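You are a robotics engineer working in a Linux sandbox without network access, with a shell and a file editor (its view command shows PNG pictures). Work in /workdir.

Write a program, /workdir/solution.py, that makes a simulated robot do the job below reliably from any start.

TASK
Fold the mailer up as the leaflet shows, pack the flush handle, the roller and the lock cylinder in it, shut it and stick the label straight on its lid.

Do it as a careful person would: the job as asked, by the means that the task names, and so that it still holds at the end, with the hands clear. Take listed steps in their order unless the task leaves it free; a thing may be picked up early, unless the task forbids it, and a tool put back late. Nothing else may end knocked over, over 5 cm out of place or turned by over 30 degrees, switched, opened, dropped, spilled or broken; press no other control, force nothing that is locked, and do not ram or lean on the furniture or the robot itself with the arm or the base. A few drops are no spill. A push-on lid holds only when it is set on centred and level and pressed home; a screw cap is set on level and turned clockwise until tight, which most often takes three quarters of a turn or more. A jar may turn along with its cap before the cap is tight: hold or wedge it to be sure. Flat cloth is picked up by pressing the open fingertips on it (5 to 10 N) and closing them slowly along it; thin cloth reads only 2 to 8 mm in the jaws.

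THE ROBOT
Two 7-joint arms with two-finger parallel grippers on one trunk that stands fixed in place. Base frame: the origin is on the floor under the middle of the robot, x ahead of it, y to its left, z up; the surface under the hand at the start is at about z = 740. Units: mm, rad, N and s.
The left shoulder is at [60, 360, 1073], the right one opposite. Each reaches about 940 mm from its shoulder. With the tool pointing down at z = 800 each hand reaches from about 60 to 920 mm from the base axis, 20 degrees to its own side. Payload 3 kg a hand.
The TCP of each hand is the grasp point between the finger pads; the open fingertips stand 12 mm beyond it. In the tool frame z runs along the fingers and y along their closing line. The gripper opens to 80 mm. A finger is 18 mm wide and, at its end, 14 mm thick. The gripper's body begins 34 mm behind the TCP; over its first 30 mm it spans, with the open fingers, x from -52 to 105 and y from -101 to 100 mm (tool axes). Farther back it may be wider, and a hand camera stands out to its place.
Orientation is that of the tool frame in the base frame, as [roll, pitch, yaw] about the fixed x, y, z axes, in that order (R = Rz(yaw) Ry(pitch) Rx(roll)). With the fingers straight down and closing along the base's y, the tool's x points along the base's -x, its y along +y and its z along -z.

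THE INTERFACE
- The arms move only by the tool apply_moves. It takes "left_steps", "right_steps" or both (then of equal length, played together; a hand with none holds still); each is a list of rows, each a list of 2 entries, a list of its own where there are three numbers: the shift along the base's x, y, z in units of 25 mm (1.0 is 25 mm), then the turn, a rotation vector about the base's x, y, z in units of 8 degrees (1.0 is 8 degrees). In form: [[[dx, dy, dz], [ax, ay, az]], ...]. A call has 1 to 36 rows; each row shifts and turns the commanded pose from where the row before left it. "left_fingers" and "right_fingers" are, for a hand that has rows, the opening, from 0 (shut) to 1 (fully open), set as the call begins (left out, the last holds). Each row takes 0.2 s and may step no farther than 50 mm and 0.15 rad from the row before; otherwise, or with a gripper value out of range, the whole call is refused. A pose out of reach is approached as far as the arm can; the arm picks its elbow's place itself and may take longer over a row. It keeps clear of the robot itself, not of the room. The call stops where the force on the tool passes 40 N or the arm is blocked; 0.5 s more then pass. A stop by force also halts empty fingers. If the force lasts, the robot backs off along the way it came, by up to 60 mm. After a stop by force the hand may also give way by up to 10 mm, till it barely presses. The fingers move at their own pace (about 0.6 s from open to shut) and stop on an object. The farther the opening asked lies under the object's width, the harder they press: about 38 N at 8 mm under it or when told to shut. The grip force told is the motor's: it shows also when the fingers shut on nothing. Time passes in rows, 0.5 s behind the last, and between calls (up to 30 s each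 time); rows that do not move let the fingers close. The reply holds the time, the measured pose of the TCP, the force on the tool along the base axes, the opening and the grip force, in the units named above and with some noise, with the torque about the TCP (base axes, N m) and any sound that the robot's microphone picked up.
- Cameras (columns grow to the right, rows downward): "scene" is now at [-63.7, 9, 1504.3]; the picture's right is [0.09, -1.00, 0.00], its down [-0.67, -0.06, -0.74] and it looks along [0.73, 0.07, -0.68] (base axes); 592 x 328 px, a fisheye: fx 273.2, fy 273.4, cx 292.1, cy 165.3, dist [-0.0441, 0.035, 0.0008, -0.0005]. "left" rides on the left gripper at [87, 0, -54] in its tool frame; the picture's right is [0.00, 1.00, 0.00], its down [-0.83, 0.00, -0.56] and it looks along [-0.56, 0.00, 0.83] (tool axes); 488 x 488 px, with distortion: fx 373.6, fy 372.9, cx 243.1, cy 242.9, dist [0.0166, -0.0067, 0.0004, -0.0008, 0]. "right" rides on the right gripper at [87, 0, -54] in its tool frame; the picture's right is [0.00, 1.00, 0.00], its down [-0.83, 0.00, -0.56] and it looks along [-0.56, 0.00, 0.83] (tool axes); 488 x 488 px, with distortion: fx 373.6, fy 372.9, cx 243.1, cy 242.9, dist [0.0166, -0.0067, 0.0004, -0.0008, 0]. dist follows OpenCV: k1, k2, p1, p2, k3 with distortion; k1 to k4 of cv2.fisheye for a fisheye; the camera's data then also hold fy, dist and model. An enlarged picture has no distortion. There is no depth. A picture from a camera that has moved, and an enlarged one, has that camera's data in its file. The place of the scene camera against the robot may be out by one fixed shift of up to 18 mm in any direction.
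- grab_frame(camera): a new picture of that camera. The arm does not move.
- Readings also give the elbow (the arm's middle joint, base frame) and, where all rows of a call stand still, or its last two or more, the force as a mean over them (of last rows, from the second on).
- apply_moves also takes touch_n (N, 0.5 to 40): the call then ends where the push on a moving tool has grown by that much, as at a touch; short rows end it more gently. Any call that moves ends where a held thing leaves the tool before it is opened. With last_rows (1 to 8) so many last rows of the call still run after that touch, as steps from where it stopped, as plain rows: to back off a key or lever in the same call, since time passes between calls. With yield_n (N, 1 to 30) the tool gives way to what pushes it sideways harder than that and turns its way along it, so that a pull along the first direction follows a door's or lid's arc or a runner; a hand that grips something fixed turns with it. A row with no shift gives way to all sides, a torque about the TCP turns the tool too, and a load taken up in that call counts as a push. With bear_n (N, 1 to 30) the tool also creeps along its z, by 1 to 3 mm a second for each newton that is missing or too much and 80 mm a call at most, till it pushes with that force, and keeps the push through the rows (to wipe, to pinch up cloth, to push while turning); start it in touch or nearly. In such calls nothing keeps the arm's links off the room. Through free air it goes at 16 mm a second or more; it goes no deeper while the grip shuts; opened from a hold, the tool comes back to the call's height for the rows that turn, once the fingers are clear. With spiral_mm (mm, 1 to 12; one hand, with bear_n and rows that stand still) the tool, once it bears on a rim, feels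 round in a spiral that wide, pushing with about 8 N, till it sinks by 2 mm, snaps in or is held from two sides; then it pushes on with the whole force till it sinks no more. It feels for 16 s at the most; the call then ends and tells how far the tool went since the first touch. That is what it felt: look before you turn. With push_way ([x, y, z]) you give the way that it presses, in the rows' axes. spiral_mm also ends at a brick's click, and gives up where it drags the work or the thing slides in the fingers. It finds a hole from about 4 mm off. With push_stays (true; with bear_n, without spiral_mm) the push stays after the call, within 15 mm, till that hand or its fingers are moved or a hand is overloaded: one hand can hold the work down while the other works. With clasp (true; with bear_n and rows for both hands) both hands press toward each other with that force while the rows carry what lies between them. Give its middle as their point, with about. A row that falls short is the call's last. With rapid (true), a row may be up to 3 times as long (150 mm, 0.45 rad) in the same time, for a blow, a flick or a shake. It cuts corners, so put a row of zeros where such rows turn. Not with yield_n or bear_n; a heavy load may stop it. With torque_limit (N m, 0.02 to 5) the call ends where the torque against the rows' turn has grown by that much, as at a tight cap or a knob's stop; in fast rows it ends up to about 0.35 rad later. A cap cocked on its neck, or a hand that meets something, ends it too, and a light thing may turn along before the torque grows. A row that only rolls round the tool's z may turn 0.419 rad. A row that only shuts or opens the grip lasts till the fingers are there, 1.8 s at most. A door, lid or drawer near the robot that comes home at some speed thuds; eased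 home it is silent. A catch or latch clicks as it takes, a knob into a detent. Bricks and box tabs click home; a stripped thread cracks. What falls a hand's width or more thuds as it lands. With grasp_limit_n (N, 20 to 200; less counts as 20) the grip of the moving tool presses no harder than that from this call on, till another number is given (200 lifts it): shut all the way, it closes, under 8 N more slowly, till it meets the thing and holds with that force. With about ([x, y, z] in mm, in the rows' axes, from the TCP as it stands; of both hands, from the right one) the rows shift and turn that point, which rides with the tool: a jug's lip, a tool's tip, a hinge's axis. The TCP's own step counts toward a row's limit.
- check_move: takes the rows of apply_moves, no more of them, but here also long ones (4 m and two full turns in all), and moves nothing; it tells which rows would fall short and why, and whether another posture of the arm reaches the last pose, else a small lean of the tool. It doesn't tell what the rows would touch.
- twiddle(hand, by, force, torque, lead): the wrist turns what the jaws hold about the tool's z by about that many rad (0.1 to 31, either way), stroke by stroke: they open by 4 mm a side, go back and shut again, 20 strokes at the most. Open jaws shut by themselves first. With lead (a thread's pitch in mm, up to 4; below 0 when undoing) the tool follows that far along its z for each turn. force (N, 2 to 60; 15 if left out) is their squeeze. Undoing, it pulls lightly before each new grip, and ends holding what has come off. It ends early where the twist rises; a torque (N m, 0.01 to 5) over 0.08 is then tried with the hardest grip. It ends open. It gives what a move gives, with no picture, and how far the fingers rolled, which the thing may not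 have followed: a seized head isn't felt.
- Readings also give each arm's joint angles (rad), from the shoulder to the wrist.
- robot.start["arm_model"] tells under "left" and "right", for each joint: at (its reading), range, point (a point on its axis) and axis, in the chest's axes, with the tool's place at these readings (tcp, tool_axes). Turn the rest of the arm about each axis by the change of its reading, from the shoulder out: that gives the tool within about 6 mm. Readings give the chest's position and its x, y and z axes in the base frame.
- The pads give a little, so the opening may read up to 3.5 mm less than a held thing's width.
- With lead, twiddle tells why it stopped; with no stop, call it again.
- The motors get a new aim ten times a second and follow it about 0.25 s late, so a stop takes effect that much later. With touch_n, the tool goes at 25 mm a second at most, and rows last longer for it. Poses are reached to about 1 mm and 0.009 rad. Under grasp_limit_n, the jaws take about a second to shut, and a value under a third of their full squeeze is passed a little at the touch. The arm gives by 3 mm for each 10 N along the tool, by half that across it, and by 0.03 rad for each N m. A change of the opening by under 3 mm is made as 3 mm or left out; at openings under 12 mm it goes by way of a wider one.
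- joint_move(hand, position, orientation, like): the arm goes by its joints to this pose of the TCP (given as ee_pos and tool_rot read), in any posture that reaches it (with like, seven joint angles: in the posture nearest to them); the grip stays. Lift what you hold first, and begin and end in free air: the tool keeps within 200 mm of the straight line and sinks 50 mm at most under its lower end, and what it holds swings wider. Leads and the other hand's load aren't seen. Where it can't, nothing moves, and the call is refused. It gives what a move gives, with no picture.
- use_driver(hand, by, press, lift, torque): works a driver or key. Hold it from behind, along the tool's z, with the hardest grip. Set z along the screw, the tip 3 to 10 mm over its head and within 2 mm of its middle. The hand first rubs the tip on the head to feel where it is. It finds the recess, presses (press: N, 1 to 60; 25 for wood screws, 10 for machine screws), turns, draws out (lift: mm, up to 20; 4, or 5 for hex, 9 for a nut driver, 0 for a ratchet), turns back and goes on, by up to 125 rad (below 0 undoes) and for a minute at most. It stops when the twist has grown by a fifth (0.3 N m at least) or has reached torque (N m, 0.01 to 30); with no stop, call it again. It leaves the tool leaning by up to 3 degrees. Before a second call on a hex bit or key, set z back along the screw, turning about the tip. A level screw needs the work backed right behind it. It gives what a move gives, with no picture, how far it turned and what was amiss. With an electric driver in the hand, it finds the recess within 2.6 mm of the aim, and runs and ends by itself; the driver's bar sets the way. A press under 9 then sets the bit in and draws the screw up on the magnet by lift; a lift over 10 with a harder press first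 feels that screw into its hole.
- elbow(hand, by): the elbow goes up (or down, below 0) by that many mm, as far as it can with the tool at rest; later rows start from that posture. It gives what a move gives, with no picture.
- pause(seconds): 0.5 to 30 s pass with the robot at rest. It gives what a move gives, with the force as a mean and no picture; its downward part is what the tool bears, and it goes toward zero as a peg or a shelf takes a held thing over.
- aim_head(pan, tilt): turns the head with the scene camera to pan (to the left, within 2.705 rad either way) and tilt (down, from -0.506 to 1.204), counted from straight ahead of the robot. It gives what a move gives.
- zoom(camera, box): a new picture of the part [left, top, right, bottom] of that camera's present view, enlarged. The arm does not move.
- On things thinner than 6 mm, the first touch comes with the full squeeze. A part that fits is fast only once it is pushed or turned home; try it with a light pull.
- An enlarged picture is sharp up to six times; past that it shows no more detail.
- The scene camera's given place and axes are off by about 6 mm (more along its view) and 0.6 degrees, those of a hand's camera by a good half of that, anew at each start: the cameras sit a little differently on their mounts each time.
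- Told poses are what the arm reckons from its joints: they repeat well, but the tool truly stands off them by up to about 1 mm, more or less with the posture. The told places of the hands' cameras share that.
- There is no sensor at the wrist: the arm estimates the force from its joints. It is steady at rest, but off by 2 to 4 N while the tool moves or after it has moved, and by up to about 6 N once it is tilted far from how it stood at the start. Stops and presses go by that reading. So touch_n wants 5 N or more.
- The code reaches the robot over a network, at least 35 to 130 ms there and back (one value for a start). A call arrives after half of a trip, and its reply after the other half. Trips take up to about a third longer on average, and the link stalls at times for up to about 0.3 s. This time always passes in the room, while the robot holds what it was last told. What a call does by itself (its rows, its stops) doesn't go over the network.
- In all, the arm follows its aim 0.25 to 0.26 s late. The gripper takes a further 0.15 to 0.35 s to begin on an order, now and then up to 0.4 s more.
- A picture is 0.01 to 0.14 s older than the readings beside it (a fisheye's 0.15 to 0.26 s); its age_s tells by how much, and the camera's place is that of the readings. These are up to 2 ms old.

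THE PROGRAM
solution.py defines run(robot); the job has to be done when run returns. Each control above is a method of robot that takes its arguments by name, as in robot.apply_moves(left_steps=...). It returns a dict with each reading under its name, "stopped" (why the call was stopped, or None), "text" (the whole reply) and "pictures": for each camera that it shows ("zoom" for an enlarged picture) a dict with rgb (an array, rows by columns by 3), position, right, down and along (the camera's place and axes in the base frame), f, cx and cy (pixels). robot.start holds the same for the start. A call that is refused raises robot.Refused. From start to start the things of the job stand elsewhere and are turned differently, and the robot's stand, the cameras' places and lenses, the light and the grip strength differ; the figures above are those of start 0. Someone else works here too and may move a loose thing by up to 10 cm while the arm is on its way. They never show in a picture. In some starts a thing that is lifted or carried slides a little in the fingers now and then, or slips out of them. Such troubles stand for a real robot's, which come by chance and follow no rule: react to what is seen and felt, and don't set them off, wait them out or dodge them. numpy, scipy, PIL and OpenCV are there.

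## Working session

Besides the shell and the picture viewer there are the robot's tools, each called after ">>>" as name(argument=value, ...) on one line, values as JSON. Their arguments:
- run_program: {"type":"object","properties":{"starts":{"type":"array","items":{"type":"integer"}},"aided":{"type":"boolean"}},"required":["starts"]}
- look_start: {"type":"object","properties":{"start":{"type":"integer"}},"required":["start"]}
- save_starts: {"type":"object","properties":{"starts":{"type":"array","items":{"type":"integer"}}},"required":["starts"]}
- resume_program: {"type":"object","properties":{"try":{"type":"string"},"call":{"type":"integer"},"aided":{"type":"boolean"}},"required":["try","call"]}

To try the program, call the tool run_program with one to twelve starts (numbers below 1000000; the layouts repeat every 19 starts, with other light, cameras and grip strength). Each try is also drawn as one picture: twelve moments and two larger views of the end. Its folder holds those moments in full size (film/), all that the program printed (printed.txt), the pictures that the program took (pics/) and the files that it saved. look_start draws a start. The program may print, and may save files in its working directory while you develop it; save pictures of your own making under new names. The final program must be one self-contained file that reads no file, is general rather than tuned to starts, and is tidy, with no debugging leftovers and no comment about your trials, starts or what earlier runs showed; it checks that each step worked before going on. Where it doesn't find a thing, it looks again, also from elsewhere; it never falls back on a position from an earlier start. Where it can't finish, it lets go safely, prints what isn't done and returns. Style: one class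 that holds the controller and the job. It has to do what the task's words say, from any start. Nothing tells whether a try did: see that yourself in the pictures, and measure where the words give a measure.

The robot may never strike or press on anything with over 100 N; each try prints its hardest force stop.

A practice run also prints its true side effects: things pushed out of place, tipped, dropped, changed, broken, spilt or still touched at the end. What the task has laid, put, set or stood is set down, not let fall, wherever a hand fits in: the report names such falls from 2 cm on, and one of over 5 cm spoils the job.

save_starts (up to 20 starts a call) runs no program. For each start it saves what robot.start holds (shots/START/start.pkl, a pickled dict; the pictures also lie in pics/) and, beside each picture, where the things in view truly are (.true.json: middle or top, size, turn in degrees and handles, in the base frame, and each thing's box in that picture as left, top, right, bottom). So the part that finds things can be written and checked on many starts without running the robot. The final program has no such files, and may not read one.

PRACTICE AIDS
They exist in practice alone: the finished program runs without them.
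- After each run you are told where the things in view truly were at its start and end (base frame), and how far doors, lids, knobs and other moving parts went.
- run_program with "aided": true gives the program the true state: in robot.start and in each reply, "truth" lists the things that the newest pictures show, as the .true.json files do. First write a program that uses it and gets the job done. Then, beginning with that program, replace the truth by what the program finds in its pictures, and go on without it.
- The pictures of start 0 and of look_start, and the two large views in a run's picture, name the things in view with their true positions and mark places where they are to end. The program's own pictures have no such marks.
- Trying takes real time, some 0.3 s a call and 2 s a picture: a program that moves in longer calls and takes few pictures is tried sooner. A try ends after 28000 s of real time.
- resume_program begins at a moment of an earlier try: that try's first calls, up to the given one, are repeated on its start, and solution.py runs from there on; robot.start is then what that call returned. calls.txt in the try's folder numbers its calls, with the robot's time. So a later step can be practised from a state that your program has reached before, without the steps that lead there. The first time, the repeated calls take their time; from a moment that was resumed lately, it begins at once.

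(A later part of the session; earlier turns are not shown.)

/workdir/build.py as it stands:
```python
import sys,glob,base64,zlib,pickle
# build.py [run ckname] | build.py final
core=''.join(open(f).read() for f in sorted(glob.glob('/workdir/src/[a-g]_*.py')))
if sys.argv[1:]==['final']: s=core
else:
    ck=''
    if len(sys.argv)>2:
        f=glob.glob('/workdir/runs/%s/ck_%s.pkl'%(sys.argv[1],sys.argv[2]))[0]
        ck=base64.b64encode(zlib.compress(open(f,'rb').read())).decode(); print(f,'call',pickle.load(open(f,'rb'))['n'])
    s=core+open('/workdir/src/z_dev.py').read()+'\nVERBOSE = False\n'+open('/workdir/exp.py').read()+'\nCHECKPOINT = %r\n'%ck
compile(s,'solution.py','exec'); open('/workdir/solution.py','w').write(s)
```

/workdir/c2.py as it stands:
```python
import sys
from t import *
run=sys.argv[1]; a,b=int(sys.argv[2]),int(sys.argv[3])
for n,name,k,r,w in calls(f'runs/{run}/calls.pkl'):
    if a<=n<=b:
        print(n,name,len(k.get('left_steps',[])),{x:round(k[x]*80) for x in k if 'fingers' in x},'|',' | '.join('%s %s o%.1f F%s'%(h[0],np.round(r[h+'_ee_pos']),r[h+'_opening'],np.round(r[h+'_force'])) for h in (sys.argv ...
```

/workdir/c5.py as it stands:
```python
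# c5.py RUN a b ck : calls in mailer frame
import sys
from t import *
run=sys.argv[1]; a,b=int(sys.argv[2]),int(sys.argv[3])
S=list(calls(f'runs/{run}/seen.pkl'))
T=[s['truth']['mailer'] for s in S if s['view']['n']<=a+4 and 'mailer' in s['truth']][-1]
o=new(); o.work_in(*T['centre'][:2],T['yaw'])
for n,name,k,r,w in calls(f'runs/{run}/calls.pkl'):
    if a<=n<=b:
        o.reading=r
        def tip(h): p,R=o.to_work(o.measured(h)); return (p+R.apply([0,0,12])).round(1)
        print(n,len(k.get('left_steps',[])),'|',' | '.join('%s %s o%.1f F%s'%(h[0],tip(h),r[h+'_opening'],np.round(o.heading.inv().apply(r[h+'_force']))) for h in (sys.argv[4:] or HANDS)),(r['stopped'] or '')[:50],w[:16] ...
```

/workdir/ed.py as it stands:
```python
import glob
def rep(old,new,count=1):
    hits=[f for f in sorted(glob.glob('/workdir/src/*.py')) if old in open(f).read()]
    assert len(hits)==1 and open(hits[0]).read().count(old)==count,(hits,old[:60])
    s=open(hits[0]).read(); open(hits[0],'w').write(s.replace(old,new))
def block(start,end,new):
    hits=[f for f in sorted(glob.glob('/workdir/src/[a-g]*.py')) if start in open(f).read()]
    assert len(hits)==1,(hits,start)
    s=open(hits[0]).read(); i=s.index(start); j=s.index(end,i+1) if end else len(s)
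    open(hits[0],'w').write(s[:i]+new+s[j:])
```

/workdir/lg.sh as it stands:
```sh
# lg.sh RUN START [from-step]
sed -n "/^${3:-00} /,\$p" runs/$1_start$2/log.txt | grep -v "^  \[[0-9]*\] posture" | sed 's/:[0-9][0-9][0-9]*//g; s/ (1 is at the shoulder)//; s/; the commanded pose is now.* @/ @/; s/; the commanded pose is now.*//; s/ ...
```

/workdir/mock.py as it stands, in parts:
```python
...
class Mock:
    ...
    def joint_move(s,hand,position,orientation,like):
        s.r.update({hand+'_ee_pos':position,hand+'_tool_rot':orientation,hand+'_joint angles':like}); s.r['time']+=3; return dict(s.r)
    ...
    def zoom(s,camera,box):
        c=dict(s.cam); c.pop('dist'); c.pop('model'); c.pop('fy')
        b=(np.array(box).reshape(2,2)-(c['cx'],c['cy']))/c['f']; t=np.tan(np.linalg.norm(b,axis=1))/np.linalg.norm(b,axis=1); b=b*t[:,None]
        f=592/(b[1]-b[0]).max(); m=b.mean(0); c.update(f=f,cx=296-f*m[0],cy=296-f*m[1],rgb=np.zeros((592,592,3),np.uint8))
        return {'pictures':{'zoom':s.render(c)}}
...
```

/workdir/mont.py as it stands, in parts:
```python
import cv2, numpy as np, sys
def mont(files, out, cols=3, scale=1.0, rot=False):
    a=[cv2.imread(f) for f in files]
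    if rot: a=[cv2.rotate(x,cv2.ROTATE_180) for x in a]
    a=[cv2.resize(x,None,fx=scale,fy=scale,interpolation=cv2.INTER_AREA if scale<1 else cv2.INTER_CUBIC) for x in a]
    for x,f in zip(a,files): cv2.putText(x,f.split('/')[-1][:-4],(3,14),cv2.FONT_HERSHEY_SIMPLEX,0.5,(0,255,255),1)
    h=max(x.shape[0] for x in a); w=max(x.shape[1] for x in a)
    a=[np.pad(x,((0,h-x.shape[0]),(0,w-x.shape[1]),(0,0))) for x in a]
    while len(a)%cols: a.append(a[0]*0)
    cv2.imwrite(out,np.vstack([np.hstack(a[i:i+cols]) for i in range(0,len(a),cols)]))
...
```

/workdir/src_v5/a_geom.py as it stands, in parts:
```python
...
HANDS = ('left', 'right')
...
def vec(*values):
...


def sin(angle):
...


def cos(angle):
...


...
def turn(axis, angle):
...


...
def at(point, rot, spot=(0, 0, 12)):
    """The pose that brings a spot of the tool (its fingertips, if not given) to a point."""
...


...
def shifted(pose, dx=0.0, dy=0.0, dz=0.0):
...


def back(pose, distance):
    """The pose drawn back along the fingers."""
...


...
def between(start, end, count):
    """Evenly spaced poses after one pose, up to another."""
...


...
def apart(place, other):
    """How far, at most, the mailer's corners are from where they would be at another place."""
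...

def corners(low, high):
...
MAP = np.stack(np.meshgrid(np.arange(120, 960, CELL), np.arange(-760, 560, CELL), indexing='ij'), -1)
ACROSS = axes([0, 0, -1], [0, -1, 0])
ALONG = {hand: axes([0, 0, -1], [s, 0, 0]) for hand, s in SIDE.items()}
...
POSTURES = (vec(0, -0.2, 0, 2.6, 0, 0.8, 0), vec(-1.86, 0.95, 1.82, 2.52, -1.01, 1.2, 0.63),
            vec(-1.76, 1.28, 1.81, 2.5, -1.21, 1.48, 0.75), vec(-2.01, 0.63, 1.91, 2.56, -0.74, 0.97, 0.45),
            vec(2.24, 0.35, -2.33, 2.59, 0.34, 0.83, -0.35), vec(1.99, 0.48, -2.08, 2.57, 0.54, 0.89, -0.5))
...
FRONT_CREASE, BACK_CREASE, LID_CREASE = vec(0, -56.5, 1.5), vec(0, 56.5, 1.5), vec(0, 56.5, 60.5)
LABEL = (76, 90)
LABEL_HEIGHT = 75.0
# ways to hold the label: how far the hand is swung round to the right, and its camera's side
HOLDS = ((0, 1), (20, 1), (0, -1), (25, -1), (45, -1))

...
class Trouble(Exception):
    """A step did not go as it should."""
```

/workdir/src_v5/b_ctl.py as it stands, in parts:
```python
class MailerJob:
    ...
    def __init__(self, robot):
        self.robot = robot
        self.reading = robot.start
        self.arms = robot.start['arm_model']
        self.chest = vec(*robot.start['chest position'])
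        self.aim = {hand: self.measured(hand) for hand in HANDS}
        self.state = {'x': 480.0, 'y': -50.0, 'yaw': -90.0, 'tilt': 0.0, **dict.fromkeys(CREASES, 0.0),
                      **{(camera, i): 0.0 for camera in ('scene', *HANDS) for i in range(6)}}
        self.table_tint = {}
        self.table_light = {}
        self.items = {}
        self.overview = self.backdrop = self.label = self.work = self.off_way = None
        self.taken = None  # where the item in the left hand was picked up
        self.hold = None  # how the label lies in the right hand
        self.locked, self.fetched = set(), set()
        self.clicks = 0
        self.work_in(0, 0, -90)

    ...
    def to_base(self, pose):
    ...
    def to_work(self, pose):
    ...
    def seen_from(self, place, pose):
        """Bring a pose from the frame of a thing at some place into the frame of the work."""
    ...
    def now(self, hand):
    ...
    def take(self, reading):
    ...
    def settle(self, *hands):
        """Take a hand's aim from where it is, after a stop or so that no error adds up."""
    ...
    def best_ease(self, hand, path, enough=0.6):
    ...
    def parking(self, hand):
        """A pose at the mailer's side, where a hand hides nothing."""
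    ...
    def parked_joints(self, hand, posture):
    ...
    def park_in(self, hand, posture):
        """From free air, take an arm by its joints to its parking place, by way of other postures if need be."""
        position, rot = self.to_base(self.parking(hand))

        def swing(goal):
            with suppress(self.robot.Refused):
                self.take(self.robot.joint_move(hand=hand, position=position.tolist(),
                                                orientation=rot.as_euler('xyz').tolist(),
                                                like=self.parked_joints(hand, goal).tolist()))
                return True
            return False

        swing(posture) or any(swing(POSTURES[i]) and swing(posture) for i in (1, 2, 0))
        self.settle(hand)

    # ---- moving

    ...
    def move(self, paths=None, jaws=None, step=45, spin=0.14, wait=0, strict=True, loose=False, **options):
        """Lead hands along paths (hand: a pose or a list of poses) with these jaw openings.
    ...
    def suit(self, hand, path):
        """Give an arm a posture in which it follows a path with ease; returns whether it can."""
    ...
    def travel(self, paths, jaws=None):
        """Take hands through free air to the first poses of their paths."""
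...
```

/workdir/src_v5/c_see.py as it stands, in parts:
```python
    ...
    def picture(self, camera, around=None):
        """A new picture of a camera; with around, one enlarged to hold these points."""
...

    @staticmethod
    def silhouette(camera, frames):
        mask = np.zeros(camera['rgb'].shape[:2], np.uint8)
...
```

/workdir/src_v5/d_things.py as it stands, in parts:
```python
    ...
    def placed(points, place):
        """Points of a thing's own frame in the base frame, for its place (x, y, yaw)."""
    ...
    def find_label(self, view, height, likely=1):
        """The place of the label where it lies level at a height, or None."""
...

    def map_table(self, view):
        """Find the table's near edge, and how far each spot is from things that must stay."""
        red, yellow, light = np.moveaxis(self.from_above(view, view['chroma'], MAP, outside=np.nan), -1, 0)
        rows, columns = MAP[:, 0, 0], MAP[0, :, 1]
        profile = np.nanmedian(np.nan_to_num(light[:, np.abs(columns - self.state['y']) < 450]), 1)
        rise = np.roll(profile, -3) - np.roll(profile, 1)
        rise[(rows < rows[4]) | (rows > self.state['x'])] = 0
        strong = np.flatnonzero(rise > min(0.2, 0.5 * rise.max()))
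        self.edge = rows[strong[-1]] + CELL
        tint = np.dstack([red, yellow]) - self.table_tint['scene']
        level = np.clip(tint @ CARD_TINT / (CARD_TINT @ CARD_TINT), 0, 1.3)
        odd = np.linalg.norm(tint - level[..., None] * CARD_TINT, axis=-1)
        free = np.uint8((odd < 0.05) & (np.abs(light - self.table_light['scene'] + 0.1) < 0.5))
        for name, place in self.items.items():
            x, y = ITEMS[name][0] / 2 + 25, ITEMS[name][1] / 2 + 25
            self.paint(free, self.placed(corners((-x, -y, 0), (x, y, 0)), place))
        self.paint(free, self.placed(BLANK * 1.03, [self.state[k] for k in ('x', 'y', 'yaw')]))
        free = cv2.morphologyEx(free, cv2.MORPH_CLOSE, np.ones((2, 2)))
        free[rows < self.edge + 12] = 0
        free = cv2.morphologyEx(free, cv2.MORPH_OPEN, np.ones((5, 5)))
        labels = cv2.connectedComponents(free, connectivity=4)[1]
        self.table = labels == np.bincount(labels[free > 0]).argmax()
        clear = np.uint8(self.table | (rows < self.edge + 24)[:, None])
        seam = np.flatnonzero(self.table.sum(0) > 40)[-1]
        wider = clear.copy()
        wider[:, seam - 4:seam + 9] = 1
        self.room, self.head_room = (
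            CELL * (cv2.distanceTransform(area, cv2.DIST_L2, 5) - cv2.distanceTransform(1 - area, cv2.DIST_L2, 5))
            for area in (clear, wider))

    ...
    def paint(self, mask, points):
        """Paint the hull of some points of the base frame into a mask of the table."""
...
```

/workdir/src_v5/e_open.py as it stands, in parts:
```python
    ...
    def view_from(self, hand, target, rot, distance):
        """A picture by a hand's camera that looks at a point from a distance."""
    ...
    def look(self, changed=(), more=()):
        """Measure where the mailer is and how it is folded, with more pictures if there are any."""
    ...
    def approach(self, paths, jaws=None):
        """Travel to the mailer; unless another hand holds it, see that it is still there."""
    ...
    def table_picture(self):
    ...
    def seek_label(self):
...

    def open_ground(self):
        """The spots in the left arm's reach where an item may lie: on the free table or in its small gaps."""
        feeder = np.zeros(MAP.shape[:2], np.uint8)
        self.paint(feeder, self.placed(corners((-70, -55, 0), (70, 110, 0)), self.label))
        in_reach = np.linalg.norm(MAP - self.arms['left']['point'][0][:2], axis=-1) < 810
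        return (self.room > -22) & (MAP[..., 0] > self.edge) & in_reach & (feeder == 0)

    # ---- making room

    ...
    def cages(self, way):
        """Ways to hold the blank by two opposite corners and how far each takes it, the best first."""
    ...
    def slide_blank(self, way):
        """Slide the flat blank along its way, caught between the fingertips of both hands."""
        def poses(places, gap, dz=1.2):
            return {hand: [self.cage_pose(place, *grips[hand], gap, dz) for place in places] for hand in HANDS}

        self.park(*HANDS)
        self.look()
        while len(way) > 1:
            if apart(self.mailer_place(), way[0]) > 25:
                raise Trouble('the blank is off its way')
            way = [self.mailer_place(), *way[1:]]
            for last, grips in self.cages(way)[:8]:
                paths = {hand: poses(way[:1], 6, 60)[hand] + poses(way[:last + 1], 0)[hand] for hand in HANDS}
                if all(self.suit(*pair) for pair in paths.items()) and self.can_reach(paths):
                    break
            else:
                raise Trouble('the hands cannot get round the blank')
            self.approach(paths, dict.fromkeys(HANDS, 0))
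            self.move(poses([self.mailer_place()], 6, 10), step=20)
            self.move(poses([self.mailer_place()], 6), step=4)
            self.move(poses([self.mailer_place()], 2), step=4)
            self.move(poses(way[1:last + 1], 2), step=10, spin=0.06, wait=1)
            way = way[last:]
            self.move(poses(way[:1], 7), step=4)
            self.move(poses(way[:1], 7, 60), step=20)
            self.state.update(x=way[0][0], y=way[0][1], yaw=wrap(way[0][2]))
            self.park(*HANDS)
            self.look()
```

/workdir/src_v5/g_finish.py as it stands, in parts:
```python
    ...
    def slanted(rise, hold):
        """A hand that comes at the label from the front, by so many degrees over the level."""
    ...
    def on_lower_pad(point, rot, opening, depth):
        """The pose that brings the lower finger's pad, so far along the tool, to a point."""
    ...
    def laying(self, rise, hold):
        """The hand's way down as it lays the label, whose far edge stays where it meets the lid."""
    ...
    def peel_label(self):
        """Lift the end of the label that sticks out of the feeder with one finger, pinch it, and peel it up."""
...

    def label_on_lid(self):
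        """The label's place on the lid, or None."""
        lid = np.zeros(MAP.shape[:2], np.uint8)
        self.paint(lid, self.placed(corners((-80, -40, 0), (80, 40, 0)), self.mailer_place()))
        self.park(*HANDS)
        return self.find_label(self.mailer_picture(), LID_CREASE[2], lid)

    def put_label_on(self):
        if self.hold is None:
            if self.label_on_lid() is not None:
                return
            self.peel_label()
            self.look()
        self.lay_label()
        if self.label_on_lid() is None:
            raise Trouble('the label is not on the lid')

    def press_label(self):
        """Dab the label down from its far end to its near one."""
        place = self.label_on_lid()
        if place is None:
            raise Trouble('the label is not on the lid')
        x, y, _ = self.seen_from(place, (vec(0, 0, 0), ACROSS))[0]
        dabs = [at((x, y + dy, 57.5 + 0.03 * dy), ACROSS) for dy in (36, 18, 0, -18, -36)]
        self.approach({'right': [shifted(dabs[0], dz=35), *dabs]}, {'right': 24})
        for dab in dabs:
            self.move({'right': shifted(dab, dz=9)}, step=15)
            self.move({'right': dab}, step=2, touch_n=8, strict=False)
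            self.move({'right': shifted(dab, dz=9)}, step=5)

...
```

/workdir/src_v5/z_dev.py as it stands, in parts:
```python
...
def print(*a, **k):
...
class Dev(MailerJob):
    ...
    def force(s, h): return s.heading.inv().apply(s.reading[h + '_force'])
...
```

View /workdir/v.png

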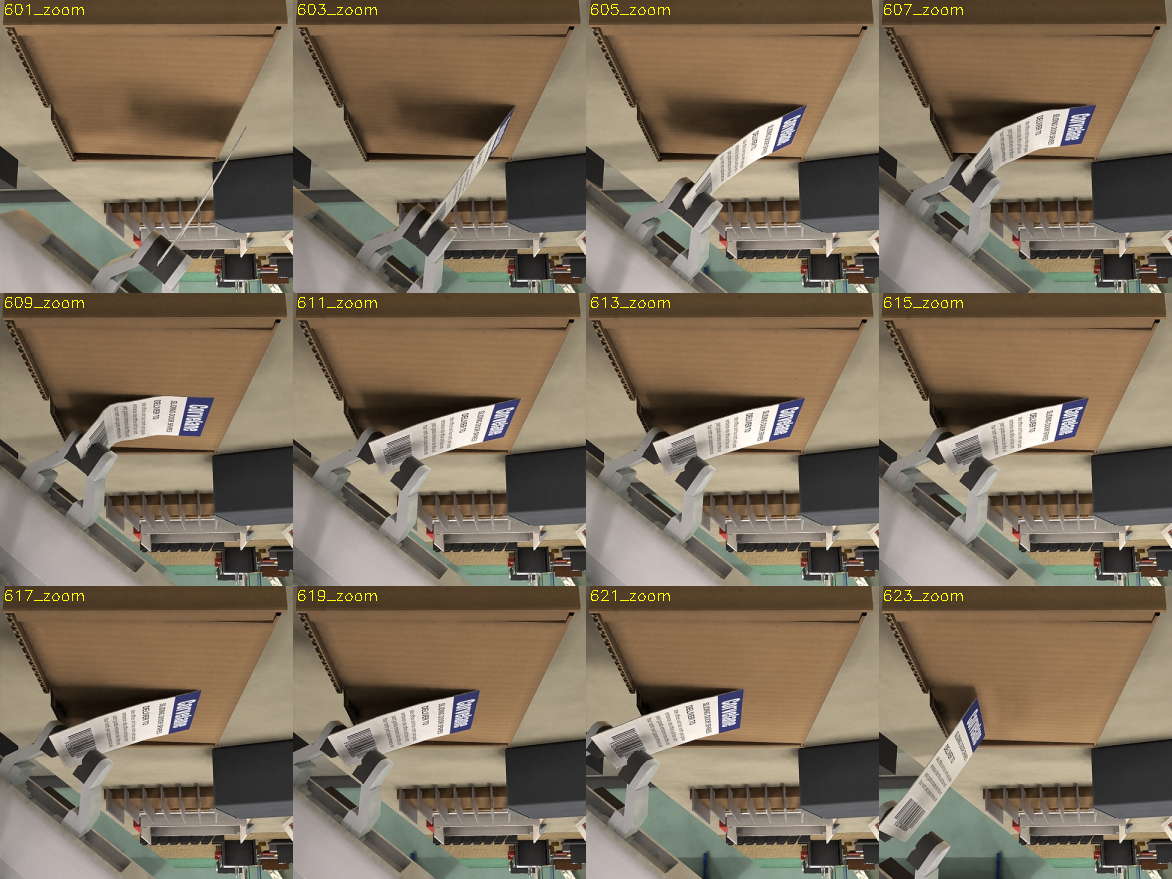

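```bash
cd /workdir && cat > p2.py <<'EOF'
from ed import *
block("    def laying(self, rise, hold):", "    def peel_label", '''    def laying(self, rise, hold):
        """The hand's way down as it lays the label, whose far edge stays where it meets the lid.

        The hand ends low and steep, so that most of the label lies flat and takes hold.
        """
        return [self.on_lower_pad((15, y, 60.5 + height), self.slanted(max(rise, steep), hold), opening, 12)
                for y, height, steep, opening in (
                    (15, 110, 0, 0), (15, 78, 0, 0), (-2, 62, 0, 0), (-18, 45, 0, 0), (-26, 30, 60, 0), (-30, 18, 68, 0),
                    (-30, 10, 76, 0), (-30, 10, 76, 16), (-44, 10, 72, 16), (-69, 12, 68, 16))]

''')
EOF
python3 p2.py && cat > exp.py <<'EOF'
def script(j):
    j.peel_label()
    j.picture('right')
    j.look()
    way = j.laying(52, j.hold)
    j.travel({'right': way})
    j.view_from('left', (15, 0, 75), turn('y', -40) * ALONG['left'], 340)
    def snap(tag):
        r = j.robot.zoom(camera='left', box=[144, 144, 344, 344]); t = j.robot.fresh.get('label')
        print(tag, j.robot.n, t and (j.to_work((vec(*t['centre']), ACROSS))[0], t['tilt'], t.get('size')), j.force('right'))
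    j.move({'right': way[1]}, step=10, wait=5)
    for i in range(2, 7):
        j.move({'right': way[i]}, step=4, wait=2, loose=True)
        if i > 3: snap(i)
    j.move({'right': way[7]}, {'right': 16}, wait=3, loose=True); snap('open')
    for p in between(way[7], way[8], 2) + between(way[8], way[9], 2):
        j.move({'right': p}, step=4, loose=True); snap('back')
    j.move({'right': shifted(j.now('right'), dz=50)}); snap('up')
    j.hold = None
    j.press_label()
    j.label_on_lid()
EOF
python3 build.py 098_start1974 21
```

```text
/workdir/runs/098_start1974/ck_21.pkl call 506
```

>>> resume_program(try="098_start1974", call=506, aided=true)

```text
start 1974: the program ran to its end; ended at 1161 s after 79 calls; force stops 0; side effects: none; picture: runs/100_start1974/film.png
truly, at the start (base frame, mm): mailer middle [392.0, -113.0, 741.0], turned -82.0 degrees; flush handle middle [463.0, 198.0, 748.0], turned 80.0 degrees; mailer inside top [396.0, -113.0, 743.0], turned -82.0 degrees; roller middle [356.0, 238.0, 748.0], turned 171.0 degrees; lock cylinder middle [331.0, 166.0, 747.0], turned -86.0 degrees; label middle [480.0, -429.0, 815.0], turned -72.0 degrees; mailer right lid wing middle [578.0, -207.0, 741.0], turned to 0.0 degrees (shut 90.0, open 0.0); mailer right back ear middle [494.0, -230.0, 741.0], turned to 0.0 degrees (shut 90.0, open 0.0); label feeder middle [517.0, -417.0, 777.0], turned -72.0 degrees; mailer right wall top middle [416.0, -283.0, 741.0], turned to 0.0 degrees (shut 90.0, open 0.0); mailer right outer wall middle [411.0, -250.0, 741.0], turned to 0.0 degrees (shut 90.0, open 0.0); mailer right inner wall middle [420.0, -314.0, 741.0], turned to 0.0 degrees (shut 90.0, open 0.0); mailer lid middle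 [560.0, -89.0, 741.0], turned to -0.0 degrees (shut 90.0, open 0.0); mailer back wall middle [477.0, -101.0, 741.0], turned to -0.0 degrees (shut 90.0, open 0.0); mailer left lid wing middle [544.0, 28.0, 741.0], turned to 0.0 degrees (shut 90.0, open 0.0); mailer tuck flap middle [640.0, -78.0, 741.0], turned to -0.0 degrees (shut 90.0, open 0.0)
truly, at the end (base frame, mm): mailer middle [406.0, -27.0, 741.0], turned -97.0 degrees; label middle [394.0, -47.0, 800.0], turned -97.0 degrees; label feeder middle [517.0, -417.0, 777.0], turned -72.0 degrees; folded blue work t-shirt middle [458.0, 530.0, 769.0], turned -89.0 degrees; folded blue work t-shirt middle [453.0, 532.0, 749.0], turned -91.0 degrees; louvre slat middle [461.0, -695.0, 764.0], turned -90.0 degrees; louvre slat middle [431.0, -695.0, 764.0], turned -90.0 degrees; louvre slat middle [401.0, -695.0, 764.0], turned -90.0 degrees; white keeper strip middle [521.0, -690.0, 746.0], turned -1.0 degrees; mailer right wall top middle [394.0, -131.0, 801.0], turned to 85.4 degrees (shut 90.0, open 0.0); louvre slat middle [371.0, -695.0, 764.0], turned -90.0 degrees; white keeper strip middle [573.0, -690.0, 746.0], turned 1.0 degrees; mailer right outer wall middle [393.0, -135.0, 771.0], turned to 89.5 degrees (shut 90.0, open 0.0); louvre slat middle [341.0, -695.0, 764.0], turned -90.0 degrees; mailer left wall top middle [418.0, 78.0, 801.0], turned to 87.3 degrees (shut 90.0, open 0.0); mailer right inner wall middle [394.0, -127.0, 772.0], turned to 93.9 degrees (shut 90.0, open 0.0)
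truly, parts that move: mailer right lid wing turns from 90 (shut) to 0 (open) degrees: 0 at the start, 0 to 90.1 on the way, 90.1 at the end; mailer right back ear turns from 90 (shut) to 0 (open) degrees: 0 at the start, 0 to 0 on the way, 0 at the end; mailer right wall top turns from 90 (shut) to 0 (open) degrees: 0 at the start, 0 to 85.5 on the way, 85.4 at the end; mailer right outer wall turns from 90 (shut) to 0 (open) degrees: 0 at the start, 0 to 89.5 on the way, 89.5 at the end; mailer right inner wall turns from 90 (shut) to 0 (open) degrees: 0 at the start, 0 to 93.9 on the way, 93.9 at the end; mailer lid turns from 90 (shut) to 0 (open) degrees: -0 at the start, -0 to 91.5 on the way, 91.5 at the end; mailer back wall turns from 90 (shut) to 0 (open) degrees: -0 at the start, -0 to 91.1 on the way, 90.9 at the end; mailer left lid wing turns from 90 (shut) to 0 (open) degrees: 0 at the start, 0 to 90 on the way, 90 at the end
```

```bash
cd /workdir; cut -c1-220 runs/100_start1974/log.txt; python3 mont.py v.png 4 -0.6 $(ls runs/100_start1974/pics/*_zoom.png | tail -13 | head -12); python3 c2.py 100_start1974 555 590 right
```

```text
  [507] label 75.0 [ 480.4 -426.1  287.8] ([480.0, -429.0, 815.0], -72.0, 0, 'rel -72') mine 24.0
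  [508] posture right 3 off 0.02
  [520] look 0.72 moved[-0.1  2.2  0.2] err[-0.3  0.3 -0.3]  Rfe=90(+0) Router=90(+0) Rinner=94(-4)
  [522] REFUSED joint_move it found no way there; nothing moved
  [524] REFUSED joint_move it found no way there; nothing moved
  [526] REFUSED joint_move it found no way there; nothing moved
  [527] REFUSED joint_move it found no way there; nothing moved
  [527] posture right 5 off 3.93
  [528] unreachable right: row 4, 5, 6, 7, 8, 9, 10, 11, 12, 13, 14, 15 (row 4: joint 3, 7 at its end (1 is at the shoulder); short by 8.
  [529] REFUSED joint_move it found no way there; nothing moved
  [531] REFUSED joint_move it found no way there; nothing moved
  [533] REFUSED joint_move it found no way there; nothing moved
  [534] REFUSED joint_move it found no way there; nothing moved
  [534] posture right 4 off 4.19
  [535] unreachable right: row 4, 5, 6, 7, 8, 9, 10, 11, 12, 13, 14, 15 (row 4: joint 3, 7 at its end (1 is at the shoulder); short by 8.
  [536] posture right 0 off 0.01
  [537] suit right -6.00 True [412. -48. 919.] suit:2068 < travel:557
4 546 (array([21.2,  2.6, 82. ]), 24, [76.0, 90.0, 0.0]) [ 1.2 -1.1 -0.2]
5 548 (array([21.4,  0.6, 75. ]), 4, [76.0, 90.0, 0.0]) [ 2.4 -0.6 -0.7]
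6 550 (array([21.4,  0.6, 73. ]), 2, [76.0, 90.0, 0.0]) [-0.1  2.5 11.8]
open 552 (array([21.4,  0.6, 73. ]), 2, [76.0, 90.0, 0.0]) [ 1.7 -0.6 -1.6]
back 554 (array([21.8, -3.4, 71. ]), 2, [76.0, 90.0, 0.0]) [ 0.9  0.1 -1.4]
back 556 (array([22.1, -6.4, 68. ]), 2, [76.0, 90.0, 0.0]) [ 1.5 -0.  -3. ]
back 558 (array([21.5, -9.5, 60. ]), 2, [76.0, 90.0, 0.0]) [ 1.1  0.9 -2.4]
back 560 (array([21.5, -9.5, 60. ]), 2, [76.0, 90.0, 0.0]) [ 0.9  0.3 -3.9]
up 562 (array([21.5, -9.5, 60. ]), 2, [76.0, 90.0, 0.0]) [-0.3 -1.  -3. ]
  [564] label 60.5 [392.9 -47.8 263.5] (array([21.5, -9.5, 60. ]), -97.0, 2, 'rel 0') mine -0.3
  [565] posture right 1 off 0.02
  [570] STOP stopped in row 5 (right hand): the force on the tool changed by as much as was asked; the  @ press_label:1910
        r p[23. 26. 74.] e[ 0.3  0.7 -5.7] F[ 1. -1.  0.] o24.4 q[-0.5  0.8  1.1  2.4 -1.1  0.8  1.6]
  [573] STOP stopped in row 5 (right hand): the force on the tool changed by as much as was asked; the  @ press_label:1910
        r p[23.  7. 73.] e[ 0.3 -0.5 -6.1] F[-0. -0. -1.] o24.4 q[-0.5  0.7  1.1  2.4 -1.1  0.7  1.6]
  [576] STOP stopped in row 5 (right hand): the force on the tool changed by as much as was asked; the  @ press_label:1910
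        r p[ 22. -11.  72.] e[-0.2 -0.3 -6.1] F[-0.  0. -0.] o24.4 q[-0.5  0.7  1.1  2.4 -1.1  0.7  1.6]
  [579] STOP stopped in row 5 (right hand): the force on the tool changed by as much as was asked; the  @ press_label:1910
        r p[ 22. -28.  72.] e[-0.2 -0.  -6.4] F[-0. -0.  0.] o24.4 q[-0.5  0.7  1.1  2.5 -1.1  0.7  1.7]
  [582] STOP stopped in row 5 (right hand): the force on the tool changed by as much as was asked; the  @ press_label:1910
        r p[ 22. -46.  71.] e[-0.6  0.3 -6.6] F[-0. -1. -1.] o24.4 q[-0.5  0.7  1.1  2.5 -1.1  0.7  1.7]
  [585] label 60.5 [392.9 -47.9 263.6] (array([21.5, -9.5, 60. ]), -97.0, 2, 'rel 0') mine -0.2
end @585 t=1160
555 apply_moves 2 {} | r [363. -42. 823.] o16.4 F[-0. -2. -3.]  
557 apply_moves 4 {} | r [350. -41. 824.] o16.4 F[ 1. -1. -2.]  
559 apply_moves 4 {} | r [338. -40. 825.] o16.4 F[ 0. -1. -4.]  
561 apply_moves 2 {} | r [337. -39. 875.] o16.4 F[-1.  0. -3.]  
563 apply_moves 18 {} | r [ 480. -426.  980.] o16.4 F[-1. -0. -1.]  park:566 < label_on_lid:1887 < press_label:1902
565 joint_move 0 {} | r [ 480. -427.  980.] o16.4 F[-0.  1. -1.]  swing:446 < park_in:452 < park_in:2063 < suit:549
567 apply_moves 14 {'right_fingers': 24} | r [429. -51. 846.] o24.4 F[ 0. -0. -1.]  travel:558 < approach:1067 < press_label:1907
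569 apply_moves 2 {} | r [428. -52. 820.] o24.4 F[ 1.  0. -2.]  press_label:1909
570 apply_moves 5 {} | r [429. -52. 814.] o24.4 F[-1. -1.  0.] stopped in row 5 (right hand): the force on the to press_label:1910
571 apply_moves 2 {} | r [428. -51. 820.] o24.4 F[ 0.  0. -2.]  press_label:1911
572 apply_moves 2 {} | r [411. -50. 818.] o24.4 F[ 0. -1. -1.]  press_label:1909
573 apply_moves 5 {} | r [410. -50. 813.] o24.4 F[-0.  0. -1.] stopped in row 5 (right hand): the force on the to press_label:1910
574 apply_moves 2 {} | r [411. -50. 819.] o24.4 F[ 1. -0. -2.]  press_label:1911
575 apply_moves 2 {} | r [393. -48. 818.] o24.4 F[ 2.  0. -1.]  press_label:1909
576 apply_moves 5 {} | r [393. -48. 812.] o24.4 F[ 0.  0. -0.] stopped in row 5 (right hand): the force on the to press_label:1910
577 apply_moves 2 {} | r [393. -48. 819.] o24.4 F[ 0. -0. -1.]  press_label:1911
578 apply_moves 2 {} | r [375. -46. 818.] o24.4 F[-0. -0. -2.]  press_label:1909
579 apply_moves 5 {} | r [375. -46. 812.] o24.4 F[0. 0. 0.] stopped in row 5 (right hand): the force on the to press_label:1910
580 apply_moves 2 {} | r [375. -46. 818.] o24.4 F[ 1.  0. -2.]  press_label:1911
581 apply_moves 2 {} | r [358. -44. 817.] o24.4 F[ 1.  0. -1.]  press_label:1909
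582 apply_moves 5 {} | r [358. -43. 811.] o24.4 F[-1.  0. -1.] stopped in row 5 (right hand): the force on the to press_label:1910
583 apply_moves 2 {} | r [358. -44. 817.] o24.4 F[ 1.  0. -1.]  press_label:1911
584 apply_moves 14 {} | r [ 480. -427.  979.] o24.4 F[-1.  2. -2.]  park:566 < label_on_lid:1887
```

View /workdir/v.png

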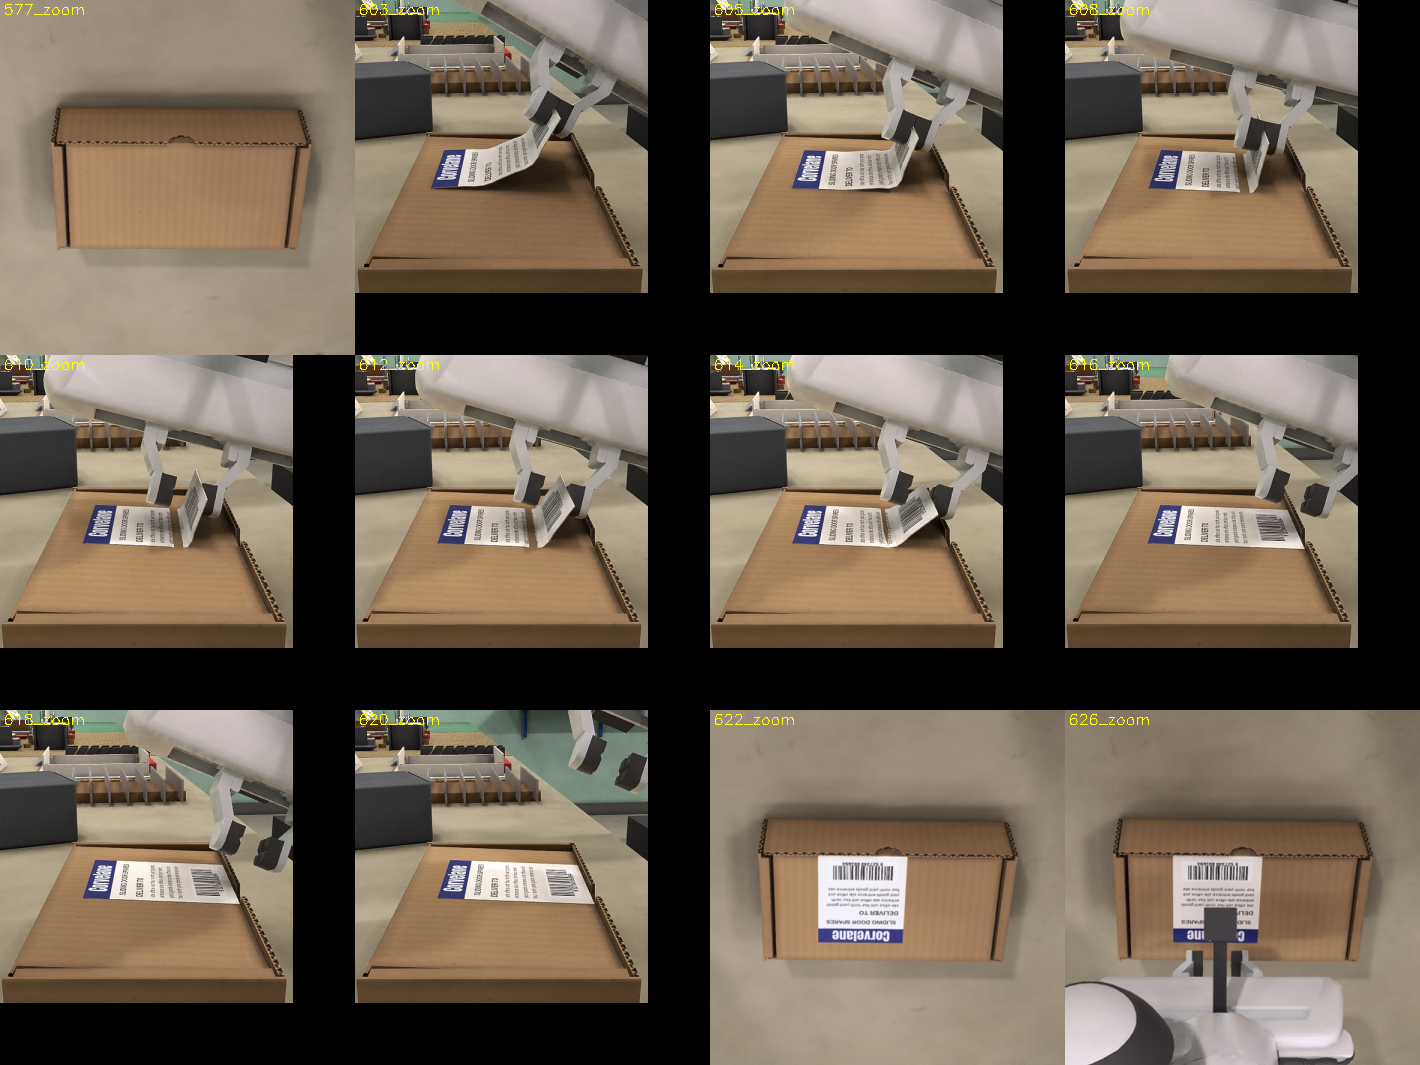

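```bash
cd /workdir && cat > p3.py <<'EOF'
from ed import *
block("    @staticmethod\n    def on_lower_pad", "    def label_on_lid", '''    def on_label(self, bend, angle, rise, hold, opening=0):
        """The lower pad under the label's near end, which stands up at an angle from where it bends."""
        rot = self.slanted(rise, hold)
        return at(vec(*bend) + LABEL_END * vec(0, -cos(angle), sin(angle)), rot,
                  (0, -np.sign(rot.apply([0, 1, 0])[2]) * opening / 2, -2.5))

    def laying(self, rise, hold):
        """The hand's way down as it lays the label, whose far edge stays where it meets the lid.

        The hand ends low and steep, so that most of the label lies flat and takes hold.
        """
        return [self.on_label((18, y, LID_CREASE[2] + height), max(rise, steep), max(rise, steep), hold)
                for y, height, steep in ((14, 98, 0), (14, 62, 0), (14, 50, 0), (0, 36, 0), (-8, 22, 60),
                                         (-12, 12, 68), (-13, -6, 70), (-46, 0, 70))]

    def peel_label(self):
        """Lift the end of the label that sticks out of the feeder with one finger, pinch it, and peel it up."""
        def on_end(rise, hold, share, opening, dy=0, dz=0):
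            bend = (0, LABEL_END - LABEL[1] / 2 + dy, LABEL_HEIGHT + dz)
            return self.seen_from(self.label, self.on_label(bend, share * rise, rise, hold, opening))

        def path(rise, hold):
            under = on_end(rise, hold, 0, 56, -4, -10)
            return [back(under, 45), under, *(on_end(rise, hold, 1, 0, *shift)
                                              for shift in ((0, 0), (1, 12), (6, 30), (18, 55), (32, 90)))]

        self.seek_label()
        later = {hold: self.best_ease('right', self.laying(64, hold)) for hold in HOLDS}
        ways = sorted(itertools.product((48, 58, 68), HOLDS),
                      key=lambda way: way[0] / 100 - min(self.best_ease('right', path(*way)), later[way[1]]))
        for rise, hold in ways[:5]:
            if self.suit('right', path(rise, hold)):
                break
        else:
            raise Trouble('the label is out of reach')
        self.travel({'right': path(rise, hold)}, {'right': 56})
        place = self.find_label(self.picture('right'), LABEL_HEIGHT)
        if place is not None:
            if apart(place, self.label) > 25:
                raise Trouble('the label has been moved')
            self.label = place
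        self.move({'right': path(rise, hold)[:2]}, step=8, touch_n=12)
        self.move({'right': [on_end(rise, hold, share, 56) for share in (0, 0.25, 0.5)]}, step=3)
        for share, opening in ((0.7, 44), (0.8, 30), (0.85, 14)):
            self.move({'right': on_end(rise, hold, share, opening)}, {'right': opening}, step=4, wait=2, loose=True)
        self.hold = hold
        self.move({'right': on_end(rise, hold, 1, 0)}, {'right': 0}, wait=4, strict=False, loose=True)
        self.move({'right': path(rise, hold)[3:]}, {'right': 0}, step=6)
        if self.opening('right') < 0.1:
            raise Trouble('the label is not in the fingers')

    def lay_label(self):
        """Set the label's far edge on the lid, roll the rest down after it, and draw the finger off."""
        way = max((self.laying(rise, self.hold) for rise in (52, 58, 64)),
                  key=lambda way: self.best_ease('right', way, 0.5))
        self.approach({'right': way}, {'right': 0})
        self.move({'right': way[1]}, step=10, wait=5)
        self.move({'right': way[2:6]}, step=4, loose=True)
        self.move({'right': way[6]}, step=1.5, touch_n=6, strict=False, loose=True)
        parted = shifted(self.now('right'), dy=8, dz=4)
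        self.move({'right': parted}, {'right': 16}, wait=3, loose=True)
        self.move({'right': shifted(parted, dy=-40)}, step=4, loose=True)
        self.move({'right': shifted(parted, dy=-40, dz=50)})

''')
block("    def put_label_on(self):", "    def press_label", '''    def put_label_on(self):
        """Peel the label off the feeder, unless it is on the finger still, and lay it on the lid."""
        if self.label_on_lid() is None:
            if self.hold is None or self.find_label(self.table_picture(), LABEL_HEIGHT) is not None:
                self.hold = None
                self.peel_label()
            self.lay_label()
            if self.label_on_lid() is None:
                raise Trouble('the label is not on the lid')
        self.hold = None

''')
rep("LABEL_HEIGHT = 75.0\n", "LABEL_HEIGHT = 75.0\nLABEL_END = 30.0  # the stiff part at its near end\n")
block("        def swing(goal):", "        self.settle(hand)\n\n    # ---- moving", '''        for goal in (step for via in (posture, *POSTURES[:3], POSTURES[0]) for step in (via, posture)):
            with suppress(self.robot.Refused):
                self.take(self.robot.joint_move(hand=hand, position=position.tolist(),
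                                                orientation=rot.as_euler('xyz').tolist(),
                                                like=self.parked_joints(hand, goal).tolist()))
                if goal is posture:
                    break
''')
rep("""        position, rot = self.to_base(self.parking(hand))

        for goal""","""        position, rot = self.to_base(self.parking(hand))
        for goal""")
# feeder in the map
rep("""        free[rows < self.edge + 12] = 0
""","""        free[(rows < self.edge + 12)[:, None] | self.feeder()] = 0
""")
block("    def open_ground(self):", "    # ---- making room", '''    def open_ground(self):
        """The spots in the left arm's reach where an item may lie: on the free table or in its small gaps."""
        in_reach = np.linalg.norm(MAP - self.arms['left']['point'][0][:2], axis=-1) < 810
        return (self.room > -22) & (MAP[..., 0] > self.edge) & in_reach & ~self.feeder(10)

''')
rep('''    def map_table(self, view):''','''    def feeder(self, margin=5):
        """The spots of the table under the feeder and its label."""
        mask = np.zeros(MAP.shape[:2], np.uint8)
        outline = corners((-60 - margin, -21 - margin, 0), (60 + margin, 97 + margin, 0))
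        self.paint(mask, self.placed([*outline, (-38, -45 - margin, 0), (38, -45 - margin, 0)], self.label))
        return mask > 0

    def map_table(self, view):''')
rep("""            for last, grips in self.cages(way)[:8]:""","""            for last, grips in sorted(self.cages(way), key=lambda cage: self.tried.count(cage[1]))[:8]:""")
rep("""            self.approach(paths, dict.fromkeys(HANDS, 0))
""","""            self.approach(paths, dict.fromkeys(HANDS, 0))
            self.tried.append(grips)
""")
rep("""            way = way[last:]
""","""            way, self.tried = way[last:], []
""")
rep("""        self.locked, self.fetched = set(), set()
""","""        self.tried = []  # grips on the flat blank that came to a stop
        self.locked, self.fetched = set(), set()
""")
EOF
python3 p3.py; W=240 sh lg.sh 098 191 16 | sed '/^17 /,$d'; python3 c5.py 098_start191 $(grep -o "^16 .*@[0-9]*" runs/098_start191/log.txt | sed 's/.*@//') 999 left | head -40
```

```text
16 packing the flush handle @371 t=849 cpu=18
  [371] aside flush handle [278.7 242.2  55.8] [268.  20.  90.] 35
  [383] STOP stopped in row 2 (left hand): the force on the tool changed by as much as was asked; the c @ set_down < set_aside < pack
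        l p[   6. -140.   40.] e[-0.1  0.8 -6.8] F[ 0. -2.  0.] o31.6 q[ 0.9  0.4  0.2  2.3 -0.4  1.  -0.1]
  [383] raised at set_down < set_aside < pack
Trouble in packing the flush handle: something is in the way of the item
  [390] look 0.90 moved[-1.   0.4 -0.3] err[ 1.  -0.6  0.3]  
  [390] aside flush handle [277.6 243.9  55.9] [268.  20.  90.] 35
  [391] suit left 0.69 True [302. 280. 839.] pick < set_aside
  [401] STOP stopped in row 3 (left hand): the force on the tool changed by as much as was asked; the c @ set_down < set_aside < pack
        l p[   8. -141.   39.] e[ 1.4 -0.4 -7.7] F[-2. -2.  3.] o31.6 q[ 1.1  0.4 -0.   2.4 -0.3  0.9 -0.2]
  [404] locate flush handle [273.   19.8  94.9] changed 5 err [-0.   0.8] -0
  [419] STOP stopped in row 7 (left hand): the force on the tool changed by as much as was asked; the c @ set_down < pack
        l p[-53.   5.  38.] e[  0.4  -0.5 -48.4] F[-1. -2.  3.] o31.3 q[-0.5  0.8  1.   2.4 -1.6  0.7  0.1]
  [427] in_tray flush handle True (array([-31.6,   8.9,  11. ]), 0, -1)
  [429] look 0.86 moved[-1.  -1.4  0.7] err[ 1.6  0.3 -0.7]  Rwing=89(+1)
372 0 | l [-404.4   36.5  228.3] o23.8 F[-1. -2. -1.]  swing:446 < park
374 16 | l [-236.8 -129.8   89.4] o47.8 F[ 0. -1.  0.]  travel:558 < pic
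376 2 | l [-208.4 -147.1   39. ] o47.8 F[-0. -1. -0.]  pick:1277 < set_
378 2 | l [-198.3 -152.9   22.7] o47.8 F[ 0. -0.  0.]  pick:1281 < set_
379 3 | l [-188.1 -158.     6.3] o47.8 F[-2. -1.  0.]  pick:1282 < set_
380 4 | l [-188.2 -158.1    6.3] o31.6 F[-1. -1. -0.]  pick:1283 < set_
381 2 | l [-188.5 -157.6   35.9] o31.6 F[ 0. -1. -2.]  carry:1291 < pic
382 31 | l [  -2.1 -140.3   35.9] o31.6 F[-2. -1.  0.]  carry:1291 < set
383 4 | l [  -1.8 -139.9   30.1] o31.6 F[-0. -2.  0.] stopped in row 2 (left hand): the force on the too set_down:1297 < 
384 36 | l [-186.4 -100.9  207.1] o31.6 F[ 2. -1. -2.]  carry:1291 < get
385 8 | l [-187.6 -159.4   37.3] o31.6 F[ 0. -0.  1.]  carry:1291 < get
386 4 | l [-187.2 -159.1    7.2] o31.6 F[-0.  0.  2.]  set_down:1297 < 
387 3 | l [-187.2 -159.1    7.3] o47.8 F[-0.  0.  2.]  get_clear:1959
388 4 | l [-212.1 -145.    48.1] o47.8 F[ 1. -0. -1.]  get_clear:1963
389 17 | l [-403.5   36.1  228.4] o47.8 F[ 0. -2.  1.]  park:566 < get_c
392 16 | l [-239.  -130.6   88.8] o47.8 F[-1.  0. -0.]  travel:558 < pic
394 2 | l [-207.9 -147.9   39.2] o47.8 F[-1. -1. -0.]  pick:1277 < set_
396 2 | l [-196.7 -153.4   23. ] o47.8 F[-1.  0. -0.]  pick:1281 < set_
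397 3 | l [-186.4 -159.3    6.8] o47.8 F[0. 0. 1.]  pick:1282 < set_
398 4 | l [-186.4 -159.2    6.7] o31.6 F[0. 0. 1.]  pick:1283 < set_
399 2 | l [-186.7 -159.1   36.5] o31.6 F[-1. -0. -3.]  carry:1291 < pic
400 31 | l [  -0.6 -141.5   36.3] o31.6 F[-1. -3.  1.]  carry:1291 < set
401 4 | l [  -0.3 -140.9   29.2] o31.6 F[-2. -2.  3.] stopped in row 3 (left hand): the force on the too set_down:1297 < 
402 3 | l [  -0.4 -140.7   29.8] o47.5 F[-1. -2.  4.]  let_go:574 < set
403 5 | l [  52.2 -137.6  107.1] o47.5 F[-2.  0.  0.]  let_go:575 < set
405 16 | l [-405.4   36.4  226.5] o47.5 F[-0. -0.  1.]  park:566 < suit:
406 0 | l [-404.1   37.   227.9] o47.5 F[ 1. -1.  1.]  swing:446 < park
408 16 | l [  -2.5 -137.7  105.4] o47.5 F[ 0. -2.  1.]  travel:558 < pic
410 2 | l [  -1.9 -137.2   45.3] o47.5 F[-0. -1.  0.]  pick:1277 < pack
412 2 | l [  -2.  -136.9   24.8] o47.5 F[-0. -1.  2.]  pick:1281 < pack
413 3 | l [  -2.  -134.4   10.9] o47.5 F[-3. -1. 19.]  pick:1282 < pack
414 4 | l [  -1.7 -134.4   10.8] o31.3 F[-4. -2. 20.]  pick:1283 < pack
415 2 | l [  -2.  -136.1   34.3] o31.3 F[ 2. -1. -1.]  carry:1291 < pic
416 3 | l [  -2.4 -148.7   35.3] o31.3 F[ 0.  0. -1.]  carry:1291 < pac
418 9 | l [-52.   10.1  74.6] o31.3 F[-1. -3. -1.]  carry:1291 < pac
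419 7 | l [-51.9   9.1  26.6] o31.3 F[-1. -2.  3.] stopped in row 7 (left hand): the force on the too set_down:1297 < 
420 1 | l [-51.9   9.   26.6] o31.3 F[-0. -1.  2.]  pack:1754
421 4 | l [-51.8   9.7  27. ] o37.5 F[-0. -3.  3.]  pack:1755
422 8 | l [-52.8 -33.1 120.1] o37.5 F[-0. -0.  0.]  pack:1756
423 15 | l [-404.    37.7  228.3] o37.5 F[ 1. -1. -1.]  park:566 < suit:Exception ignored on flushing sys.stdout:
BrokenPipeError: [Errno 32] Broken pipe
```

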